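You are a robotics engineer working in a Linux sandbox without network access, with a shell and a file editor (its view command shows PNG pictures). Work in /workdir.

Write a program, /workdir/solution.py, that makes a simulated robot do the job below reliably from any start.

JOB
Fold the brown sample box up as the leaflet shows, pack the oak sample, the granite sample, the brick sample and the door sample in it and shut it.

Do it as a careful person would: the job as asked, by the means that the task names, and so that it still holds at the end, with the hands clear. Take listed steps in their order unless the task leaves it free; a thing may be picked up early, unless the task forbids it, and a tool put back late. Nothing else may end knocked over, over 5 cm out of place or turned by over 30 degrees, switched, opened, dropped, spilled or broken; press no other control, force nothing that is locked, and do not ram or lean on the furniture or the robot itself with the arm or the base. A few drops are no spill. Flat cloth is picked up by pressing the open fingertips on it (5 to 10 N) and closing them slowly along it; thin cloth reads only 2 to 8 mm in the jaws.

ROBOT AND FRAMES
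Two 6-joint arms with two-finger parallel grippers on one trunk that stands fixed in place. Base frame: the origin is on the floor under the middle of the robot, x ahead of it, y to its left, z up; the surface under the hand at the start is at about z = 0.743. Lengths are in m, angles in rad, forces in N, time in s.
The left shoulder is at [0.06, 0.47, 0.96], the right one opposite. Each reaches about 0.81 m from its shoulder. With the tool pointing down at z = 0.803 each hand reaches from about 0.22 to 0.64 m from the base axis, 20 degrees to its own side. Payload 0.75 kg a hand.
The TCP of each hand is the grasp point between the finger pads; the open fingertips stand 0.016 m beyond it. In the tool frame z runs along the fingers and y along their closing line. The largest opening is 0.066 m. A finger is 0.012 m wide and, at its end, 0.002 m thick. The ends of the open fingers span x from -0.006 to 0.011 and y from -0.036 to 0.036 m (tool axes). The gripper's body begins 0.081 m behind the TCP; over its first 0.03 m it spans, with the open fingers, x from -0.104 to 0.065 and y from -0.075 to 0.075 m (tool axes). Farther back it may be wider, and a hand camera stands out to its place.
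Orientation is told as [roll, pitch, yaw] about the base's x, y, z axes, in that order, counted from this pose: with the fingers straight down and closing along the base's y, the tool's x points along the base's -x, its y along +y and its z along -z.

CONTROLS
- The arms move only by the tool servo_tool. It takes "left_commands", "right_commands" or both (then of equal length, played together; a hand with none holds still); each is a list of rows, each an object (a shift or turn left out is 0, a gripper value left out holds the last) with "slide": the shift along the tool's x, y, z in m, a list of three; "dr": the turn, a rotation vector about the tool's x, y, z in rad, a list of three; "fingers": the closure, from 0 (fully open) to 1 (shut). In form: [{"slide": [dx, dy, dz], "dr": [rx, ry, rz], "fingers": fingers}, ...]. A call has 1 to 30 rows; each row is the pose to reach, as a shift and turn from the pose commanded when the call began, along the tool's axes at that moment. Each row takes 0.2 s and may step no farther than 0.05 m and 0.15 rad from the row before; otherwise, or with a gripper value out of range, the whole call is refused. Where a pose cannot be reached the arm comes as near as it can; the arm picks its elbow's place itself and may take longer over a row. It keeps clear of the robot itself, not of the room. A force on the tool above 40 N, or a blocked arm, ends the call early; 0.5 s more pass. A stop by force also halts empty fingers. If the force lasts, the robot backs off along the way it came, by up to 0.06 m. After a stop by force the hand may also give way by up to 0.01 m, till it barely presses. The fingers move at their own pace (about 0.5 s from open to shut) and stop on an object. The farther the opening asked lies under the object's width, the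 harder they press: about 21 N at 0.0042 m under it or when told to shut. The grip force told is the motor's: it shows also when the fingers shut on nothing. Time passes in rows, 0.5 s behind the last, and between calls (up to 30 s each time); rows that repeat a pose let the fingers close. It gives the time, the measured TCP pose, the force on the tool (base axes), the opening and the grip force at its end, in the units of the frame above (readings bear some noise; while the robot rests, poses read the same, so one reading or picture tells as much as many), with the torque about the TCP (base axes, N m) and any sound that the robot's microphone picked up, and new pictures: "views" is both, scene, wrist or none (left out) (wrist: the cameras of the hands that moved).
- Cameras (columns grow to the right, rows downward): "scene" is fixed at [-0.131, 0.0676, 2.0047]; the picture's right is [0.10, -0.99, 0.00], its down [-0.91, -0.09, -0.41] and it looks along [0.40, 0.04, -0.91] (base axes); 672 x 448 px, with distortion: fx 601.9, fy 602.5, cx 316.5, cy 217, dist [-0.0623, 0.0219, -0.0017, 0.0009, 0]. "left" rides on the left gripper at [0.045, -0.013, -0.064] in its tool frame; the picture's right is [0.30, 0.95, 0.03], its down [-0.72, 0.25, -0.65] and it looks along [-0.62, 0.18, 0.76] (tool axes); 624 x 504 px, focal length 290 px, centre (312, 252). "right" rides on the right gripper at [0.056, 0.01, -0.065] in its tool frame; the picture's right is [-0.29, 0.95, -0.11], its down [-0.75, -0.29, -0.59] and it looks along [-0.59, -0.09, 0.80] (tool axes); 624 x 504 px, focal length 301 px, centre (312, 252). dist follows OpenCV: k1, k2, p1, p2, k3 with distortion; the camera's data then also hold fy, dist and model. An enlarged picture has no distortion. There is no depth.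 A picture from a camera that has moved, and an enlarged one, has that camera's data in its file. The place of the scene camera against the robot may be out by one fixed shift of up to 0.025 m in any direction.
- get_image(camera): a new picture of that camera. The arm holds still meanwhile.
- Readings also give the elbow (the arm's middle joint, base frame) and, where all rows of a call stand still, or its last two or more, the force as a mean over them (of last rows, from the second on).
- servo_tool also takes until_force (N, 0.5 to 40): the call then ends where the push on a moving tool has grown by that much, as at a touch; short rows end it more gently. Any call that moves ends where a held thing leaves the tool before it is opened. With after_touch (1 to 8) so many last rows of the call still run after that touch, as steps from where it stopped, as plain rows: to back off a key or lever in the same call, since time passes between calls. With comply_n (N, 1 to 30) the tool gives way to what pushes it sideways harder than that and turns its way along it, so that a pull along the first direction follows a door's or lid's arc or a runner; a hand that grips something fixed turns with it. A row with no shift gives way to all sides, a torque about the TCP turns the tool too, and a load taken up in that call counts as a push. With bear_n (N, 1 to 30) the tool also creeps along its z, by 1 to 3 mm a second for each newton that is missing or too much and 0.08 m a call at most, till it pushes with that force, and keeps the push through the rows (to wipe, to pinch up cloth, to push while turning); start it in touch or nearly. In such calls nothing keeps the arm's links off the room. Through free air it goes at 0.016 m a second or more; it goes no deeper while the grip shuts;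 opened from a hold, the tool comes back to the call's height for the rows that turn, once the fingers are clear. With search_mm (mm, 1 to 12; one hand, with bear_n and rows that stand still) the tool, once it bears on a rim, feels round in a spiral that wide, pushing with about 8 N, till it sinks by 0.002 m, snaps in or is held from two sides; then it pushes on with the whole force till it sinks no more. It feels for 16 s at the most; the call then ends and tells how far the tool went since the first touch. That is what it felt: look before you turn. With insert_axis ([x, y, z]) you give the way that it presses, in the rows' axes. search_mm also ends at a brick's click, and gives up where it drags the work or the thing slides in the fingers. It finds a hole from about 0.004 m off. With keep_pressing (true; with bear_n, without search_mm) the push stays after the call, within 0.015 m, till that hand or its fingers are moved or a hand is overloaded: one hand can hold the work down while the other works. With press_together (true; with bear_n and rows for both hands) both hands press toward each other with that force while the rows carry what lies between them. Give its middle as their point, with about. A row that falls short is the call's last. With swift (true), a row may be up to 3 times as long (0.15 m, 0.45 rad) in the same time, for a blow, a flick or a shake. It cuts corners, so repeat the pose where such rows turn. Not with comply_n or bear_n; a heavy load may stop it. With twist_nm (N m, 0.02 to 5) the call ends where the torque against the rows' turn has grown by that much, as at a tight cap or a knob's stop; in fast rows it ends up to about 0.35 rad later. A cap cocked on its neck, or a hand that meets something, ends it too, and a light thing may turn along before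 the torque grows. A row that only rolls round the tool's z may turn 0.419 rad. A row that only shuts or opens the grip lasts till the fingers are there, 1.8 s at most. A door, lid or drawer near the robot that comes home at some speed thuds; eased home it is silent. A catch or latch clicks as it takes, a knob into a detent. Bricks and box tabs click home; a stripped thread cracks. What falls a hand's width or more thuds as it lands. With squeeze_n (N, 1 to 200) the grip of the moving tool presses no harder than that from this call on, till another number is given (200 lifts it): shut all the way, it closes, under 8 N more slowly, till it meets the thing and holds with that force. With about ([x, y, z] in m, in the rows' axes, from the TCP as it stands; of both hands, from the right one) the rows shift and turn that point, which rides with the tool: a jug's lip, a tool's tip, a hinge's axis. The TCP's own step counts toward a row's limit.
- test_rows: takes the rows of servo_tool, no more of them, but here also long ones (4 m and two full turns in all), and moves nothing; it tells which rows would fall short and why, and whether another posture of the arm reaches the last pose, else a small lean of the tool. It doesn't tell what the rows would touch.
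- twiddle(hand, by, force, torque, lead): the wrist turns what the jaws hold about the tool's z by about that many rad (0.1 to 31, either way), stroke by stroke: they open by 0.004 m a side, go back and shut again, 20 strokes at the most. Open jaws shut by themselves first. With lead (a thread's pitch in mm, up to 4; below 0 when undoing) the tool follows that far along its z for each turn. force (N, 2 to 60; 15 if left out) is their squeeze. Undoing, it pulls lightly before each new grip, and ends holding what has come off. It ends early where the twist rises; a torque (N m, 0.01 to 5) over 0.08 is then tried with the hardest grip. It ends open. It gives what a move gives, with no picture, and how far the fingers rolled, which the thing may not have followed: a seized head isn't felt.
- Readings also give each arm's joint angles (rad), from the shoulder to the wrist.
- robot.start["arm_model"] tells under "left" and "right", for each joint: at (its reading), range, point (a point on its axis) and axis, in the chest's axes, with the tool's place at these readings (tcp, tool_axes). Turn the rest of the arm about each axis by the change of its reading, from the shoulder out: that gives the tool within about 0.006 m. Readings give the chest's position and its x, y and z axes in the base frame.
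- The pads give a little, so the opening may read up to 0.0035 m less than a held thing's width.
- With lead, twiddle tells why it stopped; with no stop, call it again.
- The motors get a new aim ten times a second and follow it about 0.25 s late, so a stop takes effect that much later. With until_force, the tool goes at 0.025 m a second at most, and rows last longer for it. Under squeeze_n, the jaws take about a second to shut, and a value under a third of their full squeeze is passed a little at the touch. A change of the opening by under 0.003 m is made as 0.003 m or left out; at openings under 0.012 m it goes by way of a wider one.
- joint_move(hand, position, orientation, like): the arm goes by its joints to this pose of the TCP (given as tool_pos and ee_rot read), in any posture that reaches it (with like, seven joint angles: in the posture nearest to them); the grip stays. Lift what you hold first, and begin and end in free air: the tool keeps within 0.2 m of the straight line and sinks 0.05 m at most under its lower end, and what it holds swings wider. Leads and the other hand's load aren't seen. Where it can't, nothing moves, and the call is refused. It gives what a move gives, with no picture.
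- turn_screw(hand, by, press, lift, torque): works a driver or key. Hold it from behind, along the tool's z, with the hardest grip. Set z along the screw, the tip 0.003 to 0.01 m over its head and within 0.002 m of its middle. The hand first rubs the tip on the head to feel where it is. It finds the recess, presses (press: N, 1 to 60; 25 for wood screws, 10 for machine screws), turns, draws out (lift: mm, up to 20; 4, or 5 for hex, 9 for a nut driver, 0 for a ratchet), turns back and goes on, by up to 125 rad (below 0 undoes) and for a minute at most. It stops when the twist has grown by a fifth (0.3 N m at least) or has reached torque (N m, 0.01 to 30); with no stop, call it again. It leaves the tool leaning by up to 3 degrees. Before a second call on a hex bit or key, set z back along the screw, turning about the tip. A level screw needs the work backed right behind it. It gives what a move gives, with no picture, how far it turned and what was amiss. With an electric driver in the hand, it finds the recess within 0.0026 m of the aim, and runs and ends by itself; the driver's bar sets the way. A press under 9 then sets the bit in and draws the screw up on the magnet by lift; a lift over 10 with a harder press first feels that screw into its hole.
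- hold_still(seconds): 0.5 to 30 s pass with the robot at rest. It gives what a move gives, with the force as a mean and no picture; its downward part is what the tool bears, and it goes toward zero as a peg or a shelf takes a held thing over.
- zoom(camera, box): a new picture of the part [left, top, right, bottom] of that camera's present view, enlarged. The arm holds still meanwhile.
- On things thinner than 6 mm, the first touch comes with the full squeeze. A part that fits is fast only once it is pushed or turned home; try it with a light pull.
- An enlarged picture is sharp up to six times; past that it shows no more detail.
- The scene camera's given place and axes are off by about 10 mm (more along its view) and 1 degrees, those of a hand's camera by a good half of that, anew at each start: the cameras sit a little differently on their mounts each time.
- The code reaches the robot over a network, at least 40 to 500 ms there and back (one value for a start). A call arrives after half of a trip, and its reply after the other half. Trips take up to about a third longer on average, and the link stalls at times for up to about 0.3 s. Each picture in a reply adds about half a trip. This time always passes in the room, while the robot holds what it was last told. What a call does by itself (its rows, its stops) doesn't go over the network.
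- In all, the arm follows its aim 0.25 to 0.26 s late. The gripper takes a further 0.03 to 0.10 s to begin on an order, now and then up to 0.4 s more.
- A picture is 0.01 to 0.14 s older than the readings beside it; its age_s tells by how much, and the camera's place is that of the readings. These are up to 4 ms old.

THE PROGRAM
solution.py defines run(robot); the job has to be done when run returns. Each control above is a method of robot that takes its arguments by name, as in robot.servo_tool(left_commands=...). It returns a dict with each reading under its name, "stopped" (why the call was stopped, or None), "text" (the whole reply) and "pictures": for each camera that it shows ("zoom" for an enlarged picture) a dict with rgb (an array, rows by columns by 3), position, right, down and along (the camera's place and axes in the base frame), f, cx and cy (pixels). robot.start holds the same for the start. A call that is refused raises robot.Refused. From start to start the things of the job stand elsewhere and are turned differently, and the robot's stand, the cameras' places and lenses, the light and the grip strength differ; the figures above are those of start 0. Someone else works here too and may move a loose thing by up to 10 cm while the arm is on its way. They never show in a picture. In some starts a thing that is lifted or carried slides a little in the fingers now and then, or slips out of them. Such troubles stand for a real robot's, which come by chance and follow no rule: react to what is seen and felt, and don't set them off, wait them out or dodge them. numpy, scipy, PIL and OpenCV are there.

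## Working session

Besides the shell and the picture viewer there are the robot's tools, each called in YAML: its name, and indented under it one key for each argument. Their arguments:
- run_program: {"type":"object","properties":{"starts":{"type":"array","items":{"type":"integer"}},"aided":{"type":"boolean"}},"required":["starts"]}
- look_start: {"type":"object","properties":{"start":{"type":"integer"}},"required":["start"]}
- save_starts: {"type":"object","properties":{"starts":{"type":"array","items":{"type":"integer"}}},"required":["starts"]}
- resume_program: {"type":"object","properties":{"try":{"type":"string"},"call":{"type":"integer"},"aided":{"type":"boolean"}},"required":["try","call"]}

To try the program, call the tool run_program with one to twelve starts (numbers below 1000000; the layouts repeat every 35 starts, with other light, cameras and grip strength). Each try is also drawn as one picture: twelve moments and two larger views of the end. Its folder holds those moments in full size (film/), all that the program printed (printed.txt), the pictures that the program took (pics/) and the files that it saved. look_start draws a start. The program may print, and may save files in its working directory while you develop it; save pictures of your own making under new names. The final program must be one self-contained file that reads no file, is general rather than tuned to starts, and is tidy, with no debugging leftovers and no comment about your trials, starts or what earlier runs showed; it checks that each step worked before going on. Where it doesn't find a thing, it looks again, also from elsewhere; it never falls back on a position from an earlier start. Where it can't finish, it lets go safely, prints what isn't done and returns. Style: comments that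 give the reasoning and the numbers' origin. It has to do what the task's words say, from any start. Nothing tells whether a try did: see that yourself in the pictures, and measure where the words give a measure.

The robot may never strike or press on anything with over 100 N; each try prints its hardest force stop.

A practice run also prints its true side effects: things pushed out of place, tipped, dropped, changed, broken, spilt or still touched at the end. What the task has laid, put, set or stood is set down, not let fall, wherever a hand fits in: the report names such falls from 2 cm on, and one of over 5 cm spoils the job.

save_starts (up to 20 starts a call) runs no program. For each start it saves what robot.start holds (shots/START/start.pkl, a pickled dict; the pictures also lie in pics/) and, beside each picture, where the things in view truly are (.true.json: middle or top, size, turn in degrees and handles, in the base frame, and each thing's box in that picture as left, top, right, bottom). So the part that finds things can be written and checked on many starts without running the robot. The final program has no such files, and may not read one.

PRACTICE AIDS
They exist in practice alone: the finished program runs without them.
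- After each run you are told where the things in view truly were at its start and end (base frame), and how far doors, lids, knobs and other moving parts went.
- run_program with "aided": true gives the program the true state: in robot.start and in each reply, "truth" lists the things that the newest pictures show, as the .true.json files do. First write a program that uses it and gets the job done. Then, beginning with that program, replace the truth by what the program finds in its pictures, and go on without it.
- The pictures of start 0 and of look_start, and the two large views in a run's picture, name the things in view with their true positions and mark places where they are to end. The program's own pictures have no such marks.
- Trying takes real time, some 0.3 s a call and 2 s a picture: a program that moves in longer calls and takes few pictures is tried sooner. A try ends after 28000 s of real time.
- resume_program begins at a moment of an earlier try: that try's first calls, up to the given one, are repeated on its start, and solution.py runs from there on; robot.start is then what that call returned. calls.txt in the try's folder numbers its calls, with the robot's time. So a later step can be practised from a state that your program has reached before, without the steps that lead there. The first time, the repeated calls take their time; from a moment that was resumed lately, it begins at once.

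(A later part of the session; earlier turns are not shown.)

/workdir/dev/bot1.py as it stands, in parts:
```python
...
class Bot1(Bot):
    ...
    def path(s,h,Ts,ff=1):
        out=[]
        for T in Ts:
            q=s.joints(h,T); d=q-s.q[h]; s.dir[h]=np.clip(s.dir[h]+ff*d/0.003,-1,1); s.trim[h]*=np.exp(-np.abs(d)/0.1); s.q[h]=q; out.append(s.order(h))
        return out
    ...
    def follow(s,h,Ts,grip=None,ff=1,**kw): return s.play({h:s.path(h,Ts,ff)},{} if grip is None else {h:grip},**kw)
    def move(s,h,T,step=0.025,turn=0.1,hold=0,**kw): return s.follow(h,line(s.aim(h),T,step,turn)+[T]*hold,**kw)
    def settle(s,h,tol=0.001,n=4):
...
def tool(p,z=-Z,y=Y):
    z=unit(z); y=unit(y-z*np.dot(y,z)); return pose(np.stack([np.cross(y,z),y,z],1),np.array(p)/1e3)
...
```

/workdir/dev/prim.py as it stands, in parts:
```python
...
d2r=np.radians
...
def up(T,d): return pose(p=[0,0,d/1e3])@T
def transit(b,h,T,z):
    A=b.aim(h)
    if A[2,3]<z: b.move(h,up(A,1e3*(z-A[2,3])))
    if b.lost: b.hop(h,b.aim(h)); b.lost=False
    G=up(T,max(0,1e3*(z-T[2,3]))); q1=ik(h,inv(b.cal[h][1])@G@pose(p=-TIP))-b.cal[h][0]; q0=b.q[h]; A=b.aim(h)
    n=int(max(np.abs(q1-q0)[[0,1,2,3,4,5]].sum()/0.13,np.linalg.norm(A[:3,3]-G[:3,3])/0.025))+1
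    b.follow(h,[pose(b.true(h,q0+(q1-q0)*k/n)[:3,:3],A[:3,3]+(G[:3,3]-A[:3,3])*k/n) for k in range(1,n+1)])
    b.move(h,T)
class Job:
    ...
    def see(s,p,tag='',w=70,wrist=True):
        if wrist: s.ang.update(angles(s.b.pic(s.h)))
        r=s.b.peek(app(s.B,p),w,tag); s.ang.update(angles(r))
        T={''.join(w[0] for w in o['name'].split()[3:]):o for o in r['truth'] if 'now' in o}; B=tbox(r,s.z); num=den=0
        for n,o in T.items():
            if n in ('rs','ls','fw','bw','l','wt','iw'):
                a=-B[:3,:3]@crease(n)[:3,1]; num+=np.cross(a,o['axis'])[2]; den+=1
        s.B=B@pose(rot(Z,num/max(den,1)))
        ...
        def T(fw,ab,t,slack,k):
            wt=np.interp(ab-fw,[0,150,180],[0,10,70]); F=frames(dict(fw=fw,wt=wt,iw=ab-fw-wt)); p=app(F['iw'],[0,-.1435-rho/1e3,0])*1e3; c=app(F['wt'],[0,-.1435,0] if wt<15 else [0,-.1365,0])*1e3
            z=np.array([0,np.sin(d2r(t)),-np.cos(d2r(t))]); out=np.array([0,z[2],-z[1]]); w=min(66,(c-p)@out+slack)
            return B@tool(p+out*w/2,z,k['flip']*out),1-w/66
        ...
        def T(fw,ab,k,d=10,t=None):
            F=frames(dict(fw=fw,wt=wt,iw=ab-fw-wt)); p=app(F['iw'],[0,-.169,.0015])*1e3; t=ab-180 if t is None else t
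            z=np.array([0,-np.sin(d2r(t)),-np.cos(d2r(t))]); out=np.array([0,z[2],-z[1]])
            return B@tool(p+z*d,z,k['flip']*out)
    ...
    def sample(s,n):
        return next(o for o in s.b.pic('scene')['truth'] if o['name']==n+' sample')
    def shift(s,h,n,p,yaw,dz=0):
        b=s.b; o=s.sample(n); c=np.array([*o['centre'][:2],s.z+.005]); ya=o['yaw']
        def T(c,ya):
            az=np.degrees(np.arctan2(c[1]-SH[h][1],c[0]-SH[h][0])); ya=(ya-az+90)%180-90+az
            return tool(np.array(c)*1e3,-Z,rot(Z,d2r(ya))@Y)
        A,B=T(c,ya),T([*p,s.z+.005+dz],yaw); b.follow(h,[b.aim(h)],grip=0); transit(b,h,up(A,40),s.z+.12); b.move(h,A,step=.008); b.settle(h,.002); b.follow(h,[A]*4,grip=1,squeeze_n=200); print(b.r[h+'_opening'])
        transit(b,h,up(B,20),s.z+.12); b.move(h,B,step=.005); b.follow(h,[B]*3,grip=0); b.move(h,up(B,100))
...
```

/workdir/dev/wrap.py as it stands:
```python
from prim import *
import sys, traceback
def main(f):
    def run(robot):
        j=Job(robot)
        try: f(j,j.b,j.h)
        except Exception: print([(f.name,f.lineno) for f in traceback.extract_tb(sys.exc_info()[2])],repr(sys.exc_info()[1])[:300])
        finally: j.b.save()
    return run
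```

```bash
cd /workdir && cat > solution.py <<'EOF'
import sys; sys.path.insert(0,'/workdir/dev')
from wrap import *
@main
def run(s,b,h):
    b.move(h,up(b.aim(h),60)); b.hop('right',tool([330,-300,950]))
    for n,p in (('brick',(-42,35)),('granite',(42,35)),('door',(42,-29)),('oak',(-42,-29))):
        transit(b,h,tool([380,200,900]),s.z+.15)
        if n=='oak':
            o=s.sample(n); R=rot(Z,d2r(o['yaw'])); T=lambda c,R:tool([*c,s.z*1e3+6],R@[.6,0,-.8],R@Y); A=T(np.array(o['centre'][:2])*1e3,R); B=T([360,-10],R); r='right'
            transit(b,r,up(A,40),s.z+.12); b.move(r,A,step=.008); b.settle(r,.002); b.follow(r,[A]*4,grip=1); transit(b,r,up(B,20),s.z+.12); b.move(r,B,step=.005); b.follow(r,[B]*3,grip=0); b.move(r,up(B,100))
        else: s.shift('right',n,(.36,-.01),0)
        transit(b,'right',tool([330,-250,900]),s.z+.15)
        o=s.sample(n); ya=(o['yaw']+90)%180-90; A=tool([*np.array(o['centre'][:2])*1e3,s.z*1e3+7],-Z,rot(Z,d2r(ya))@Y); B=s.B@tool([*p,10])
        b.follow(h,[b.aim(h)],grip=0); transit(b,h,up(A,40),s.z+.12); b.move(h,A,step=.008); b.settle(h,.002); b.follow(h,[A]*4,grip=1); w=b.r['left_opening']
        transit(b,h,up(B,65),s.z+.12); b.settle(h,.0015); b.move(h,B,step=.008); b.follow(h,[B]*3,grip=1-(w+.006)/.066); b.move(h,up(B,100),step=.01); print(n,w,s.sample(n).get('size'))
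    s.see([0,0,0],'packed',100)
EOF
tail -1 runs/049*/calls.txt
```

```text
431 671.7 s zoom
```

resume_program:
  try: "049_start11"
  call: 431
  aided: true

```text
start 11: the program ran to its end; ended at 931 s after 150 calls; force stops 0; side effects: none; picture: runs/050_start11/film.png
truly, at the start (base frame, m): brown sample box middle [0.407, 0.134, 0.733], turned 0.0 degrees; oak sample middle [0.626, -0.083, 0.742], turned 39.0 degrees; brown sample box inside top [0.407, 0.135, 0.734], turned 0.0 degrees; granite sample middle [0.425, -0.229, 0.742], turned -29.0 degrees; brick sample middle [0.386, -0.139, 0.741], turned -52.0 degrees; door sample middle [0.524, -0.229, 0.74], turned -112.0 degrees; brown sample box back wall middle [0.406, 0.243, 0.733], turned to -0.0 degrees (shut 90.0, open 0.0); brown sample box left side middle [0.282, 0.133, 0.733], turned to 0.0 degrees (shut 90.0, open 0.0); brown sample box left back ear middle [0.282, 0.241, 0.733], turned to 0.0 degrees (shut 90.0, open 0.0); brown sample box front wall middle [0.407, 0.024, 0.733], turned to -0.0 degrees (shut 90.0, open 0.0); brown sample box right side middle [0.531, 0.134, 0.733], turned to 0.0 degrees (shut 90.0, open 0.0); brown sample box right back ear middle [0.53, 0.241, 0.733], turned to 0.0 degrees (shut 90.0, open 0.0); brown sample box wall top middle [0.407, -0.007, 0.733], turned to -0.0 degrees (shut 90.0, open 0.0); brown sample box left front ear middle [0.283, 0.026, 0.733], turned to -0.0 degrees (shut 90.0, open 0.0); brown sample box lid middle [0.406, 0.347, 0.733], turned to 0.0 degrees (shut 90.0, open 0.0); brown sample box right front ear middle [0.531, 0.026, 0.733], turned to -0.0 degrees (shut 90.0, open 0.0)
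truly, at the end (base frame, m): brown sample box middle [0.403, 0.225, 0.733], turned 1.0 degrees; oak sample middle [0.362, 0.2, 0.745], turned 3.0 degrees; brown sample box inside top [0.403, 0.227, 0.734], turned 1.0 degrees; granite sample middle [0.341, 0.056, 0.742], turned 4.0 degrees; brick sample middle [0.36, 0.261, 0.744], turned -178.0 degrees; door sample middle [0.446, 0.202, 0.743], turned -177.0 degrees; brown sample box wall top middle [0.403, 0.147, 0.788], turned to 77.9 degrees (shut 90.0, open 0.0); brown sample box inner wall middle [0.403, 0.15, 0.762], turned to 101.2 degrees (shut 90.0, open 0.0); brown sample box left front ear middle [0.337, 0.146, 0.76], turned to 89.6 degrees (shut 90.0, open 0.0); brown sample box left side middle [0.307, 0.224, 0.76], turned to 91.2 degrees (shut 90.0, open 0.0); brown sample box front wall middle [0.403, 0.143, 0.76], turned to 89.6 degrees (shut 90.0, open 0.0); brown sample box left back ear middle [0.335, 0.304, 0.76], turned to 87.5 degrees (shut 90.0, open 0.0); brown sample box right front ear middle [0.471, 0.147, 0.76], turned to 89.6 degrees (shut 90.0, open 0.0); brown sample box right side middle [0.499, 0.226, 0.76], turned to 89.6 degrees (shut 90.0, open 0.0); brown sample box back wall middle [0.402, 0.33, 0.748], turned to 34.2 degrees (shut 90.0, open 0.0); brown sample box right back ear middle [0.469, 0.306, 0.76], turned to 86.6 degrees (shut 90.0, open 0.0)
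truly, parts that move: brown sample box back wall turns from 90 (shut) to 0 (open) degrees: -0 at the start, -0.1 to 89.8 on the way, 34.2 at the end; brown sample box left side turns from 90 (shut) to 0 (open) degrees: 0 at the start, 0 to 91.2 on the way, 91.2 at the end; brown sample box left back ear turns from 90 (shut) to 0 (open) degrees: 0 at the start, 0 to 89.6 on the way, 87.5 at the end; brown sample box front wall turns from 90 (shut) to 0 (open) degrees: -0 at the start, -0 to 89.6 on the way, 89.6 at the end; brown sample box right side turns from 90 (shut) to 0 (open) degrees: 0 at the start, 0 to 89.6 on the way, 89.6 at the end; brown sample box right back ear turns from 90 (shut) to 0 (open) degrees: 0 at the start, 0 to 89.6 on the way, 86.6 at the end; brown sample box wall top turns from 90 (shut) to 0 (open) degrees: -0 at the start, -0 to 79 on the way, 77.9 at the end; brown sample box left front ear turns from 90 (shut) to 0 (open) degrees: -0 at the start, -0 to 89.6 on the way, 89.6 at the end
3 start 405 231 733 y2.0 t0 bw=35 fw=90 iw=101 lbe=88 lfe=90 ls=91 rbe=87 rfe=90 rs=90 wt=78 F1,0,-3 o33.3 g0
0.0403
brick 0.0403 [0.064, 0.041, 0.02]
0.042
granite 0.0 [0.062, 0.043, 0.021]
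0.0455
door 0.0455 [0.068, 0.047, 0.018]
oak 0.0449 [0.072, 0.046, 0.022]
150 packed 403 225 733 y1.0 t0 F1,0,-3 o51.0 g0
```

```bash
cd /workdir && ls && ls dev tmp && wc -l dev/*.py && cat solution.py && cat dev/wrap.py
```

```text
dev
last.sh
mont.py
pics
runs
shots
solution.py
start0
tmp
dev:
__pycache__
bot0.py
bot1.py
box.py
kin.py
prim.py
vis0.py
wrap.py

tmp:
a.png
b.png
cal.py
err.py
j.py
l.py
m0.png
m12.png
m6.png
rect.py
rect0.png
rect1.png
top.py
   51 dev/bot0.py
   81 dev/bot1.py
   27 dev/box.py
   41 dev/kin.py
  300 dev/prim.py
   57 dev/vis0.py
    9 dev/wrap.py
  566 total
import sys; sys.path.insert(0,'/workdir/dev')
from wrap import *
@main
def run(s,b,h):
    b.move(h,up(b.aim(h),60)); b.hop('right',tool([330,-300,950]))
    for n,p in (('brick',(-42,35)),('granite',(42,35)),('door',(42,-29)),('oak',(-42,-29))):
        transit(b,h,tool([380,200,900]),s.z+.15)
        if n=='oak':
            o=s.sample(n); R=rot(Z,d2r(o['yaw'])); T=lambda c,R:tool([*c,s.z*1e3+6],R@[.6,0,-.8],R@Y); A=T(np.array(o['centre'][:2])*1e3,R); B=T([360,-10],R); r='right'
            transit(b,r,up(A,40),s.z+.12); b.move(r,A,step=.008); b.settle(r,.002); b.follow(r,[A]*4,grip=1); transit(b,r,up(B,20),s.z+.12); b.move(r,B,step=.005); b.follow(r,[B]*3,grip=0); b.move(r,up(B,100))
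        else: s.shift('right',n,(.36,-.01),0)
        transit(b,'right',tool([330,-250,900]),s.z+.15)
        o=s.sample(n); ya=(o['yaw']+90)%180-90; A=tool([*np.array(o['centre'][:2])*1e3,s.z*1e3+7],-Z,rot(Z,d2r(ya))@Y); B=s.B@tool([*p,10])
        b.follow(h,[b.aim(h)],grip=0); transit(b,h,up(A,40),s.z+.12); b.move(h,A,step=.008); b.settle(h,.002); b.follow(h,[A]*4,grip=1); w=b.r['left_opening']
        transit(b,h,up(B,65),s.z+.12); b.settle(h,.0015); b.move(h,B,step=.008); b.follow(h,[B]*3,grip=1-(w+.006)/.066); b.move(h,up(B,100),step=.01); print(n,w,s.sample(n).get('size'))
    s.see([0,0,0],'packed',100)
from prim import *
import sys, traceback
def main(f):
    def run(robot):
        j=Job(robot)
        try: f(j,j.b,j.h)
        except Exception: print([(f.name,f.lineno) for f in traceback.extract_tb(sys.exc_info()[2])],repr(sys.exc_info()[1])[:300])
        finally: j.b.save()
    return run
```

```bash
cd /workdir && cat dev/kin.py dev/bot0.py dev/bot1.py dev/box.py
```

```text
import numpy as np, cv2, json, pickle, os
from scipy.spatial.transform import Rotation as Rot
DOWN=np.diag([-1.,1.,-1.])
def rot(axis,a):
    axis=np.asarray(axis,float); return cv2.Rodrigues(axis/np.linalg.norm(axis)*a)[0]
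def rotv(v): return cv2.Rodrigues(np.asarray(v,float))[0]
def logv(R): return Rot.from_matrix(R).as_rotvec()
X,Y,Z=np.eye(3)
def pose(R=np.eye(3),p=(0,0,0)):
    T=np.eye(4); T[:3,:3]=R; T[:3,3]=p; return T
def inv(T): return pose(T[:3,:3].T,-T[:3,:3].T@T[:3,3])
def app(T,P): return np.asarray(P,float)@T[:3,:3].T+T[:3,3]
def unit(v): v=np.asarray(v,float); return v/np.linalg.norm(v)
def read_pose(r,h): return pose(Rot.from_euler('xyz',r[h+'_ee_rot']).as_matrix()@DOWN,r[h+'_tool_pos'])
SH={'left':np.array([0.06,0.4698,0.96]),'right':np.array([0.06,-0.4702,0.96])}
L1=np.hypot(0.05955,0.3); A1=np.arctan2(0.05955,0.3); L2=0.3; L3=0.19974
TOOL0=np.array([[0,0,1.],[0,1,0],[-1,0,0]])
LO=np.array([-3.054,-1.815,-1.536,-3.054,-1.832,-3.054]); HI=np.array([3.054,1.2217,1.536,3.054,2.199,3.054])
# own joint convention: waist +z, shoulder +y, elbow +y (0: forearm square to upper arm's long part), roll +x, pitch +y, roll +x
def chain(h,q):
    R1=rot(Z,q[0]); R2=R1@rot(Y,q[1]); e=SH[h]+R2@[0.05955,0,0.3]; R3=R2@rot(Y,q[2]); w=e+R3[:,0]*L2
    R4=R3@rot(X,q[3]); R5=R4@rot(Y,q[4]); R6=R5@rot(X,q[5])
    return pose(R6@TOOL0,w+R6[:,0]*L3),np.array([SH[h],SH[h],e,w,w,w]),np.array([Z,R1[:,1],R1[:,1],R3[:,0],R4[:,1],R5[:,0]])
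def fk(h,q): return chain(h,q)[0]
def ik(h,T,near=None):
    w=T[:3,3]-L3*T[:3,2]-SH[h]; q0=np.arctan2(w[1],w[0]); r=np.hypot(w[0],w[1]); d=np.linalg.norm(w)
    if d>L1+L2-0.001 or d<0.05: return None
    a=np.arccos((L1*L1+d*d-L2*L2)/(2*L1*d)); b=np.arccos((L1*L1+L2*L2-d*d)/(2*L1*L2))
    q1=np.arctan2(r,w[2])-a-A1; q2=np.pi/2-b+A1
    M=(rot(Z,q0)@rot(Y,q1+q2)).T@T[:3,:3]@TOOL0.T
    q4=np.arccos(np.clip(M[0,0],-1,1)); q3=np.arctan2(M[1,0],-M[2,0]); q5=np.arctan2(M[0,1],M[0,2])
    q=np.array([q0,q1,q2,q3,q4,q5])
    return q
def between(A,B,s): return pose(A[:3,:3]@rotv(s*logv(A[:3,:3].T@B[:3,:3])),A[:3,3]+s*(B[:3,3]-A[:3,3]))
def line(A,B,step=0.03,turn=0.12):
    n=int(np.ceil(max(np.linalg.norm(B[:3,3]-A[:3,3])/step,np.linalg.norm(logv(A[:3,:3].T@B[:3,:3]))/turn,1e-9)))
    return [between(A,B,(k+1)/n) for k in range(n)]
def grav(h,q):
    T,P,A=chain(h,q)
    ms=[(0.79,P[1]+(P[2]-P[1])*0.7,1),(0.73,P[2]+(P[3]-P[2])*0.62,2),(0.115,P[3]+0.047*T[:3,2],4),(0.85,P[3]+0.11*T[:3,2]-0.012*T[:3,0],5)]
    return np.array([sum(np.cross(c-P[j],[0,0,-9.81*m])@A[j] for m,c,l in ms if l>=j) for j in range(6)])
from kin import *
np.set_printoptions(precision=4,suppress=True,linewidth=200)
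class Bot:
    lost=False
    def __init__(s,robot):
        s.robot=robot; s.r=robot.start; s.log=[]
        s.cmd={h:read_pose(s.r,h) for h in SH}
        s.keep(s.r,'start')
    def keep(s,r,name):
        if 'left_tool_pos' in r: s.r=r
        e={k:v for k,v in r.items() if k!='pictures'}; e['call']=name; e['cmd']={h:s.cmd[h].copy() for h in SH}; e['read']={h:read_pose(s.r,h) for h in SH}
        e['pictures']={c:{k:(v if k!='rgb' else cv2.imencode('.png',v)[1]) for k,v in p.items()} for c,p in r.get('pictures',{}).items()}
        s.log.append(e); return r
    def save(s): pickle.dump(s.log,open('log.pkl','wb'))
    def jump(s,h,T):
        r=s.robot.joint_move(hand=h,position=T[:3,3].tolist(),orientation=Rot.from_matrix(T[:3,:3]@DOWN).as_euler('xyz').tolist())
        s.cmd[h]=T.copy(); return s.keep(r,'jump')
    def play(s,paths,grip={},**kw):
        if len(paths)==1:
            (h,p),=paths.items(); P=[]; G=[]; A=s.cmd[h]
            for k,T in enumerate(p):
                l=line(A,T,kw.pop('vmax',0.045) if k==0 else .045,.14); P+=l; A=T
                if h in grip: G+=[grip[h] if np.isscalar(grip[h]) else grip[h][min(k,len(grip[h])-1)]]*len(l)
            paths={h:P}; grip={h:G} if G else {}
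        n=max(len(p) for p in paths.values())
        for k in range(0,n,30):
            a={}
            for h,p in paths.items():
                p=(p+[p[-1]]*(n-len(p)))[k:k+30]; I=inv(s.cmd[h]); rows=[]
                for j,T in enumerate(p):
                    D=I@T; row={'slide':D[:3,3].tolist(),'dr':logv(D[:3,:3]).tolist()}
                    if h in grip: row['fingers']=float(grip[h] if np.isscalar(grip[h]) else grip[h][min(k+j,len(grip[h])-1)])
                    rows.append(row)
                a[h+'_commands']=rows; s.cmd[h]=p[-1].copy()
            r=s.keep(s.robot.servo_tool(**a,**{q:v for q,v in kw.items() if q!='views' or k+30>=n}),'servo')
            if 'held thing left' in (r['stopped'] or ''):
                import re; done=min(n-1,k+int(re.search(r'row (\d+)',r['stopped'])[1])); print('(left the tool)')
                for h in paths: s.cmd[h]=read_pose(r,h)
                return s.play({h:p[done:] for h,p in paths.items()},{h:g[done:] for h,g in grip.items()},**kw)
            if r['stopped'] or 'out of reach' in r['text']:
                print('STOP',r['t'],r['stopped'],[l for l in r['text'].split('\n') if 'reach' in l]); s.lost=True
                for h in paths: s.cmd[h]=read_pose(r,h)
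                break
        return r
    def go(s,h,T,step=0.03,turn=0.12,grip=None,hold=0,**kw):
        return s.play({h:line(s.cmd[h],T,step,turn)+[T]*hold},{} if grip is None else {h:grip},**kw)
    def pic(s,c): return s.keep(s.robot.get_image(camera=c),'pic')
    def zoom(s,c,box): return s.keep(s.robot.zoom(camera=c,box=[int(b) for b in box]),'zoom')
def truth_box(r):
    T={o['name']:o for o in r['truth']}; b=T['brown sample box']; c=np.array(b['centre']); a=np.radians(b['yaw'])
    return pose(rot(Z,a),[c[0],c[1],b['foot_top_z'][0]])
from bot0 import *
from vis0 import *
TIP=np.array([0.001,0,0.016])
def sagfric(h,q):
    g=grav(h,q)
    return np.array([0,2.3*g[1],2.1*g[2],0,3*g[4],0])/1e3, np.array([3,4+1.25*abs(g[1]),8.5,3,4,3])/1e3
class Bot1(Bot):
    def __init__(s,robot,cal,name='state'):
        super().__init__(robot); s.cal=cal; s.dir={h:np.zeros(6) for h in SH}; s.trim={h:np.zeros(6) for h in SH}
        f=f'/workdir/tmp/{name}.pkl'
        s.q={h:ik(h,read_pose(s.r,h)) for h in SH}
        if s.r['t']<0.5:
            for h in SH: s.cmd[h]=pose(DOWN,s.cmd[h][:3,3]+[0,0,0.004])
        else:
            import glob
            for f in sorted(glob.glob('/workdir/runs/*/log.pkl'))[::-1]:
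                m=[e for e in pickle.load(open(f,'rb')) if -0.01<=s.r['t']-e.get('t',-9)<1.5 and np.abs(np.subtract(e['left_tool_pos'],s.r['left_tool_pos'])).max()<0.005 and e['call']!='start']
                if m: s.cmd=m[-1]['cmd']; s.q,s.dir,s.trim=m[-1]['st']; break
            else: print('NO STATE')
    def keep(s,r,name):
        import copy
        r=super().keep(r,name)
        if name!='start': s.log[-1]['st']=copy.deepcopy((s.q,s.dir,s.trim))
        return r
    def true(s,h,q): return s.cal[h][1]@fk(h,q+s.cal[h][0])@pose(p=TIP)
    def joints(s,h,T):
        q=ik(h,inv(s.cal[h][1])@T@pose(p=-TIP),s.q[h]+s.cal[h][0]); assert q is not None and (q>LO).all() and (q<HI).all(),(h,T,q)
        return q-s.cal[h][0]
    def at(s,h): return s.true(h,ik(h,read_pose(s.r,h),s.q[h]))
    def aim(s,h): return s.true(h,s.q[h])
    def order(s,h):
        sag,fr=sagfric(h,s.q[h]); return fk(h,s.q[h]-sag+fr*s.dir[h]+s.trim[h])
    def path(s,h,Ts,ff=1):
        out=[]
        for T in Ts:
            q=s.joints(h,T); d=q-s.q[h]; s.dir[h]=np.clip(s.dir[h]+ff*d/0.003,-1,1); s.trim[h]*=np.exp(-np.abs(d)/0.1); s.q[h]=q; out.append(s.order(h))
        return out
    def hop(s,h,T):
        s.q[h]=s.joints(h,T); s.dir[h]*=0; s.trim[h]*=0; return s.jump(h,s.order(h))
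    def follow(s,h,Ts,grip=None,ff=1,**kw): return s.play({h:s.path(h,Ts,ff)},{} if grip is None else {h:grip},**kw)
    def move(s,h,T,step=0.025,turn=0.1,hold=0,**kw): return s.follow(h,line(s.aim(h),T,step,turn)+[T]*hold,**kw)
    def settle(s,h,tol=0.001,n=4):
        for k in range(n):
            e=s.at(h)[:3,3]-s.aim(h)[:3,3]
            if np.linalg.norm(e)<tol: break
            d=s.q[h]-ik(h,read_pose(s.r,h),s.q[h])
            for j in range(6):
                if abs(d[j])<0.0015: continue
                if d[j]*s.dir[h][j]>0.9*abs(d[j]): s.trim[h][j]+=d[j]
                else: s.dir[h][j]=np.sign(d[j]); s.trim[h][j]=0
            s.play({h:[s.order(h)]*2})
        if np.linalg.norm(s.at(h)[:3,3]-s.aim(h)[:3,3])>2*tol: print('settle',k,np.round(1e3*(s.at(h)[:3,3]-s.aim(h)[:3,3]),1))
    def peek(s,p,w=60,tag=''):
        sc=s.scene; u=pix(sc,app(inv(cam_pose(sc)),p)); r=s.zoom('scene',[max(0,u[0]-w),max(0,u[1]-w*2/3),min(672,u[0]+w),min(448,u[1]+w*2/3)]); s.tell(r,tag); return r
    def tell(s,r,tag=''):
        T={o['name'].replace('brown sample box ',''):o for o in r.get('truth',[])}; b=T.get('brown sample box',{})
        A={''.join(w[0] for w in n.split()):o['now'] for n,o in T.items() if 'now' in o}; L=s.__dict__.setdefault('last',{}); D={n:a for n,a in sorted(A.items()) if abs(a-L.get(n,0))>1.5}; L.update(D)
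        print(len(s.log)-1,tag,*np.int32(np.array(b.get('centre',[0]))*1e3),'y%s t%s'%(b.get('yaw'),b.get('tilt')),*['%s=%.0f'%x for x in D.items()],*['F%.0f,%.0f,%.0f o%.1f g%.0f'%(*s.r[h+'_ft_force'],s.r[h+'_opening']*1e3,s.r[h+'_grasp_force']) for h in s.show])
    show=['left']
def tool(p,z=-Z,y=Y):
    z=unit(z); y=unit(y-z*np.dot(y,z)); return pose(np.stack([np.cross(y,z),y,z],1),np.array(p)/1e3)
def about(p,axis,deg):
    R=rot(axis,np.radians(deg)); p=np.array(p)/1e3; return pose(R,p-R@p)
CAL11={'left':(np.array([-9.9,13.5,-5.4,68.2,19.5,18.9])/1e3+np.array([0,-.5*7,1.6*3.6,0,0,0])/1e3,pose(rotv(np.array([4.6,-10.9,-13.7])/1e3),np.array([8.4,1.9,-1.7])/1e3)),
       'right':(np.array([-25,-1.7,-0.5,83,-5,-17.4])/1e3,pose(rot(Z,-0.006),[0,-0.0006,0]))}
B11=pose(np.eye(3),[0.407,0.134,0.731])
def start11(robot):
    b=Bot1(robot,CAL11); b.scene=pickle.load(open('/workdir/shots/11/start.pkl','rb'))['pictures']['scene']; return b,B11
KP=np.array([43,265,227,78,37,10.4])
def push(s,h,F,at=(0,0,0),lock=True):
    """feed a force F (base axes, by the tool on the world) forward"""
    s.F[h]=(np.array(F,float),np.array(at,float))
    if lock: s.dir[h]=np.array([0,1. if F[2]<0 else 0,0,0,0,0]); s.trim[h]*=0
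def order(s,h):
    q=s.q[h]; sag,fr=sagfric(h,q); T,P,A=chain(h,q); F,at=s.F[h]; p=app(T,TIP+at)
    tau=np.array([np.cross(p-P[j],F)@A[j] for j in range(6)])
    return fk(h,q-sag+fr*s.dir[h]+s.trim[h]+tau/KP)
Bot1.push=push; Bot1.order=order; Bot1.F={h:(np.zeros(3),np.zeros(3)) for h in SH}
def angles(r): return {''.join(w[0] for w in o['name'].split()[3:]):o['now'] for o in r['truth'] if 'now' in o}
def tbox(r,z=0.731):
    B=truth_box(r); B[2,3]=z; return B
from kin import *
# name: parent, point on crease (flat, mm), outward direction, outline (flat, mm)
def _mirror(P): return [(-x,y) for x,y in P[::-1]]
def _both(P): return P+_mirror(P)
PANELS={'base':(None,(0,0),(0,1),_both([(96.5,-81.5),(96.5,81.5)])),
 'fw':('base',(0,-81.5),(0,-1),_both([(98.3,-136.5),(98.3,-87),(96.5,-81.5)])),
 'wt':('fw',(0,-136.5),(0,-1),_both([(94,-143.5),(94,-136.5)])),
 'iw':('wt',(0,-143.5),(0,-1),_both([(36,-196),(38,-199),(69,-199),(71,-196),(91,-196),(94,-143.5)])),
 'bw':('base',(0,81.5),(0,1),_both([(96.5,81.5),(97,136.6)])),
 'l':('bw',(0,136.6),(0,1),_both([(93,136.6),(93,142),(91.5,142),(91.5,281.2),(93,281.2),(93,288.5)])),
 'lf':('l',(0,288.5),(0,1),_both([(87.5,288.5),(76,334.4)]))}
for c,m in (('r',1),('l',-1)):
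    f=(lambda P:P) if m>0 else _mirror
    PANELS[c+'s']=('base',(m*96.5,0),(m,0),f([(96.5,-78.3),(152,-78.3),(152,78.3),(96.5,78.3)]))
    PANELS[c+'fe']=(c+'s',(m*125,-78.3),(0,-1),f([(100,-78.3),(100,-138.2),(140,-138.2),(150,-118.2),(150,-78.3)]))
    PANELS[c+'be']=(c+'s',(m*125,78.3),(0,1),f([(150,78.3),(150,116.8),(140,136.8),(100,136.8),(100,78.3)]))
    PANELS[c+'lw']=('l',(m*91.5,228),(m,0),f([(91.5,142),(102,143.6),(111.4,149.9),(120.4,160),(130.1,174.5),(139.4,192.8),(139.4,262.8),(91.5,281.2)]))
WIDTH={'rs':55.5,'ls':55.5,'rlw':47.9,'llw':47.9,'lf':45.9,'iw':52.5,'wt':59.5,'fw':56.5,'rfe':59.9,'lfe':59.9,'rbe':58.5,'lbe':58.5}
def crease(n):
    """flat frame on the crease: x outward, z up (inner face), y = z cross x; folding turns about -y"""
    _,p,u,_=PANELS[n]; u=np.array([*u,0.]); return pose(np.stack([u,np.cross(Z,u),Z],1),[p[0]/1e3,p[1]/1e3,0.0015])
def frames(ang):
    F={'base':np.eye(4)}
    for n,(par,*_) in PANELS.items():
        if par: C=crease(n); F[n]=F[par]@C@pose(rot(Y,-np.radians(ang.get(n,0))))@inv(C)
    return F
def hinge(B,ang,n): return B@frames(ang)[PANELS[n][0]]@crease(n)
```

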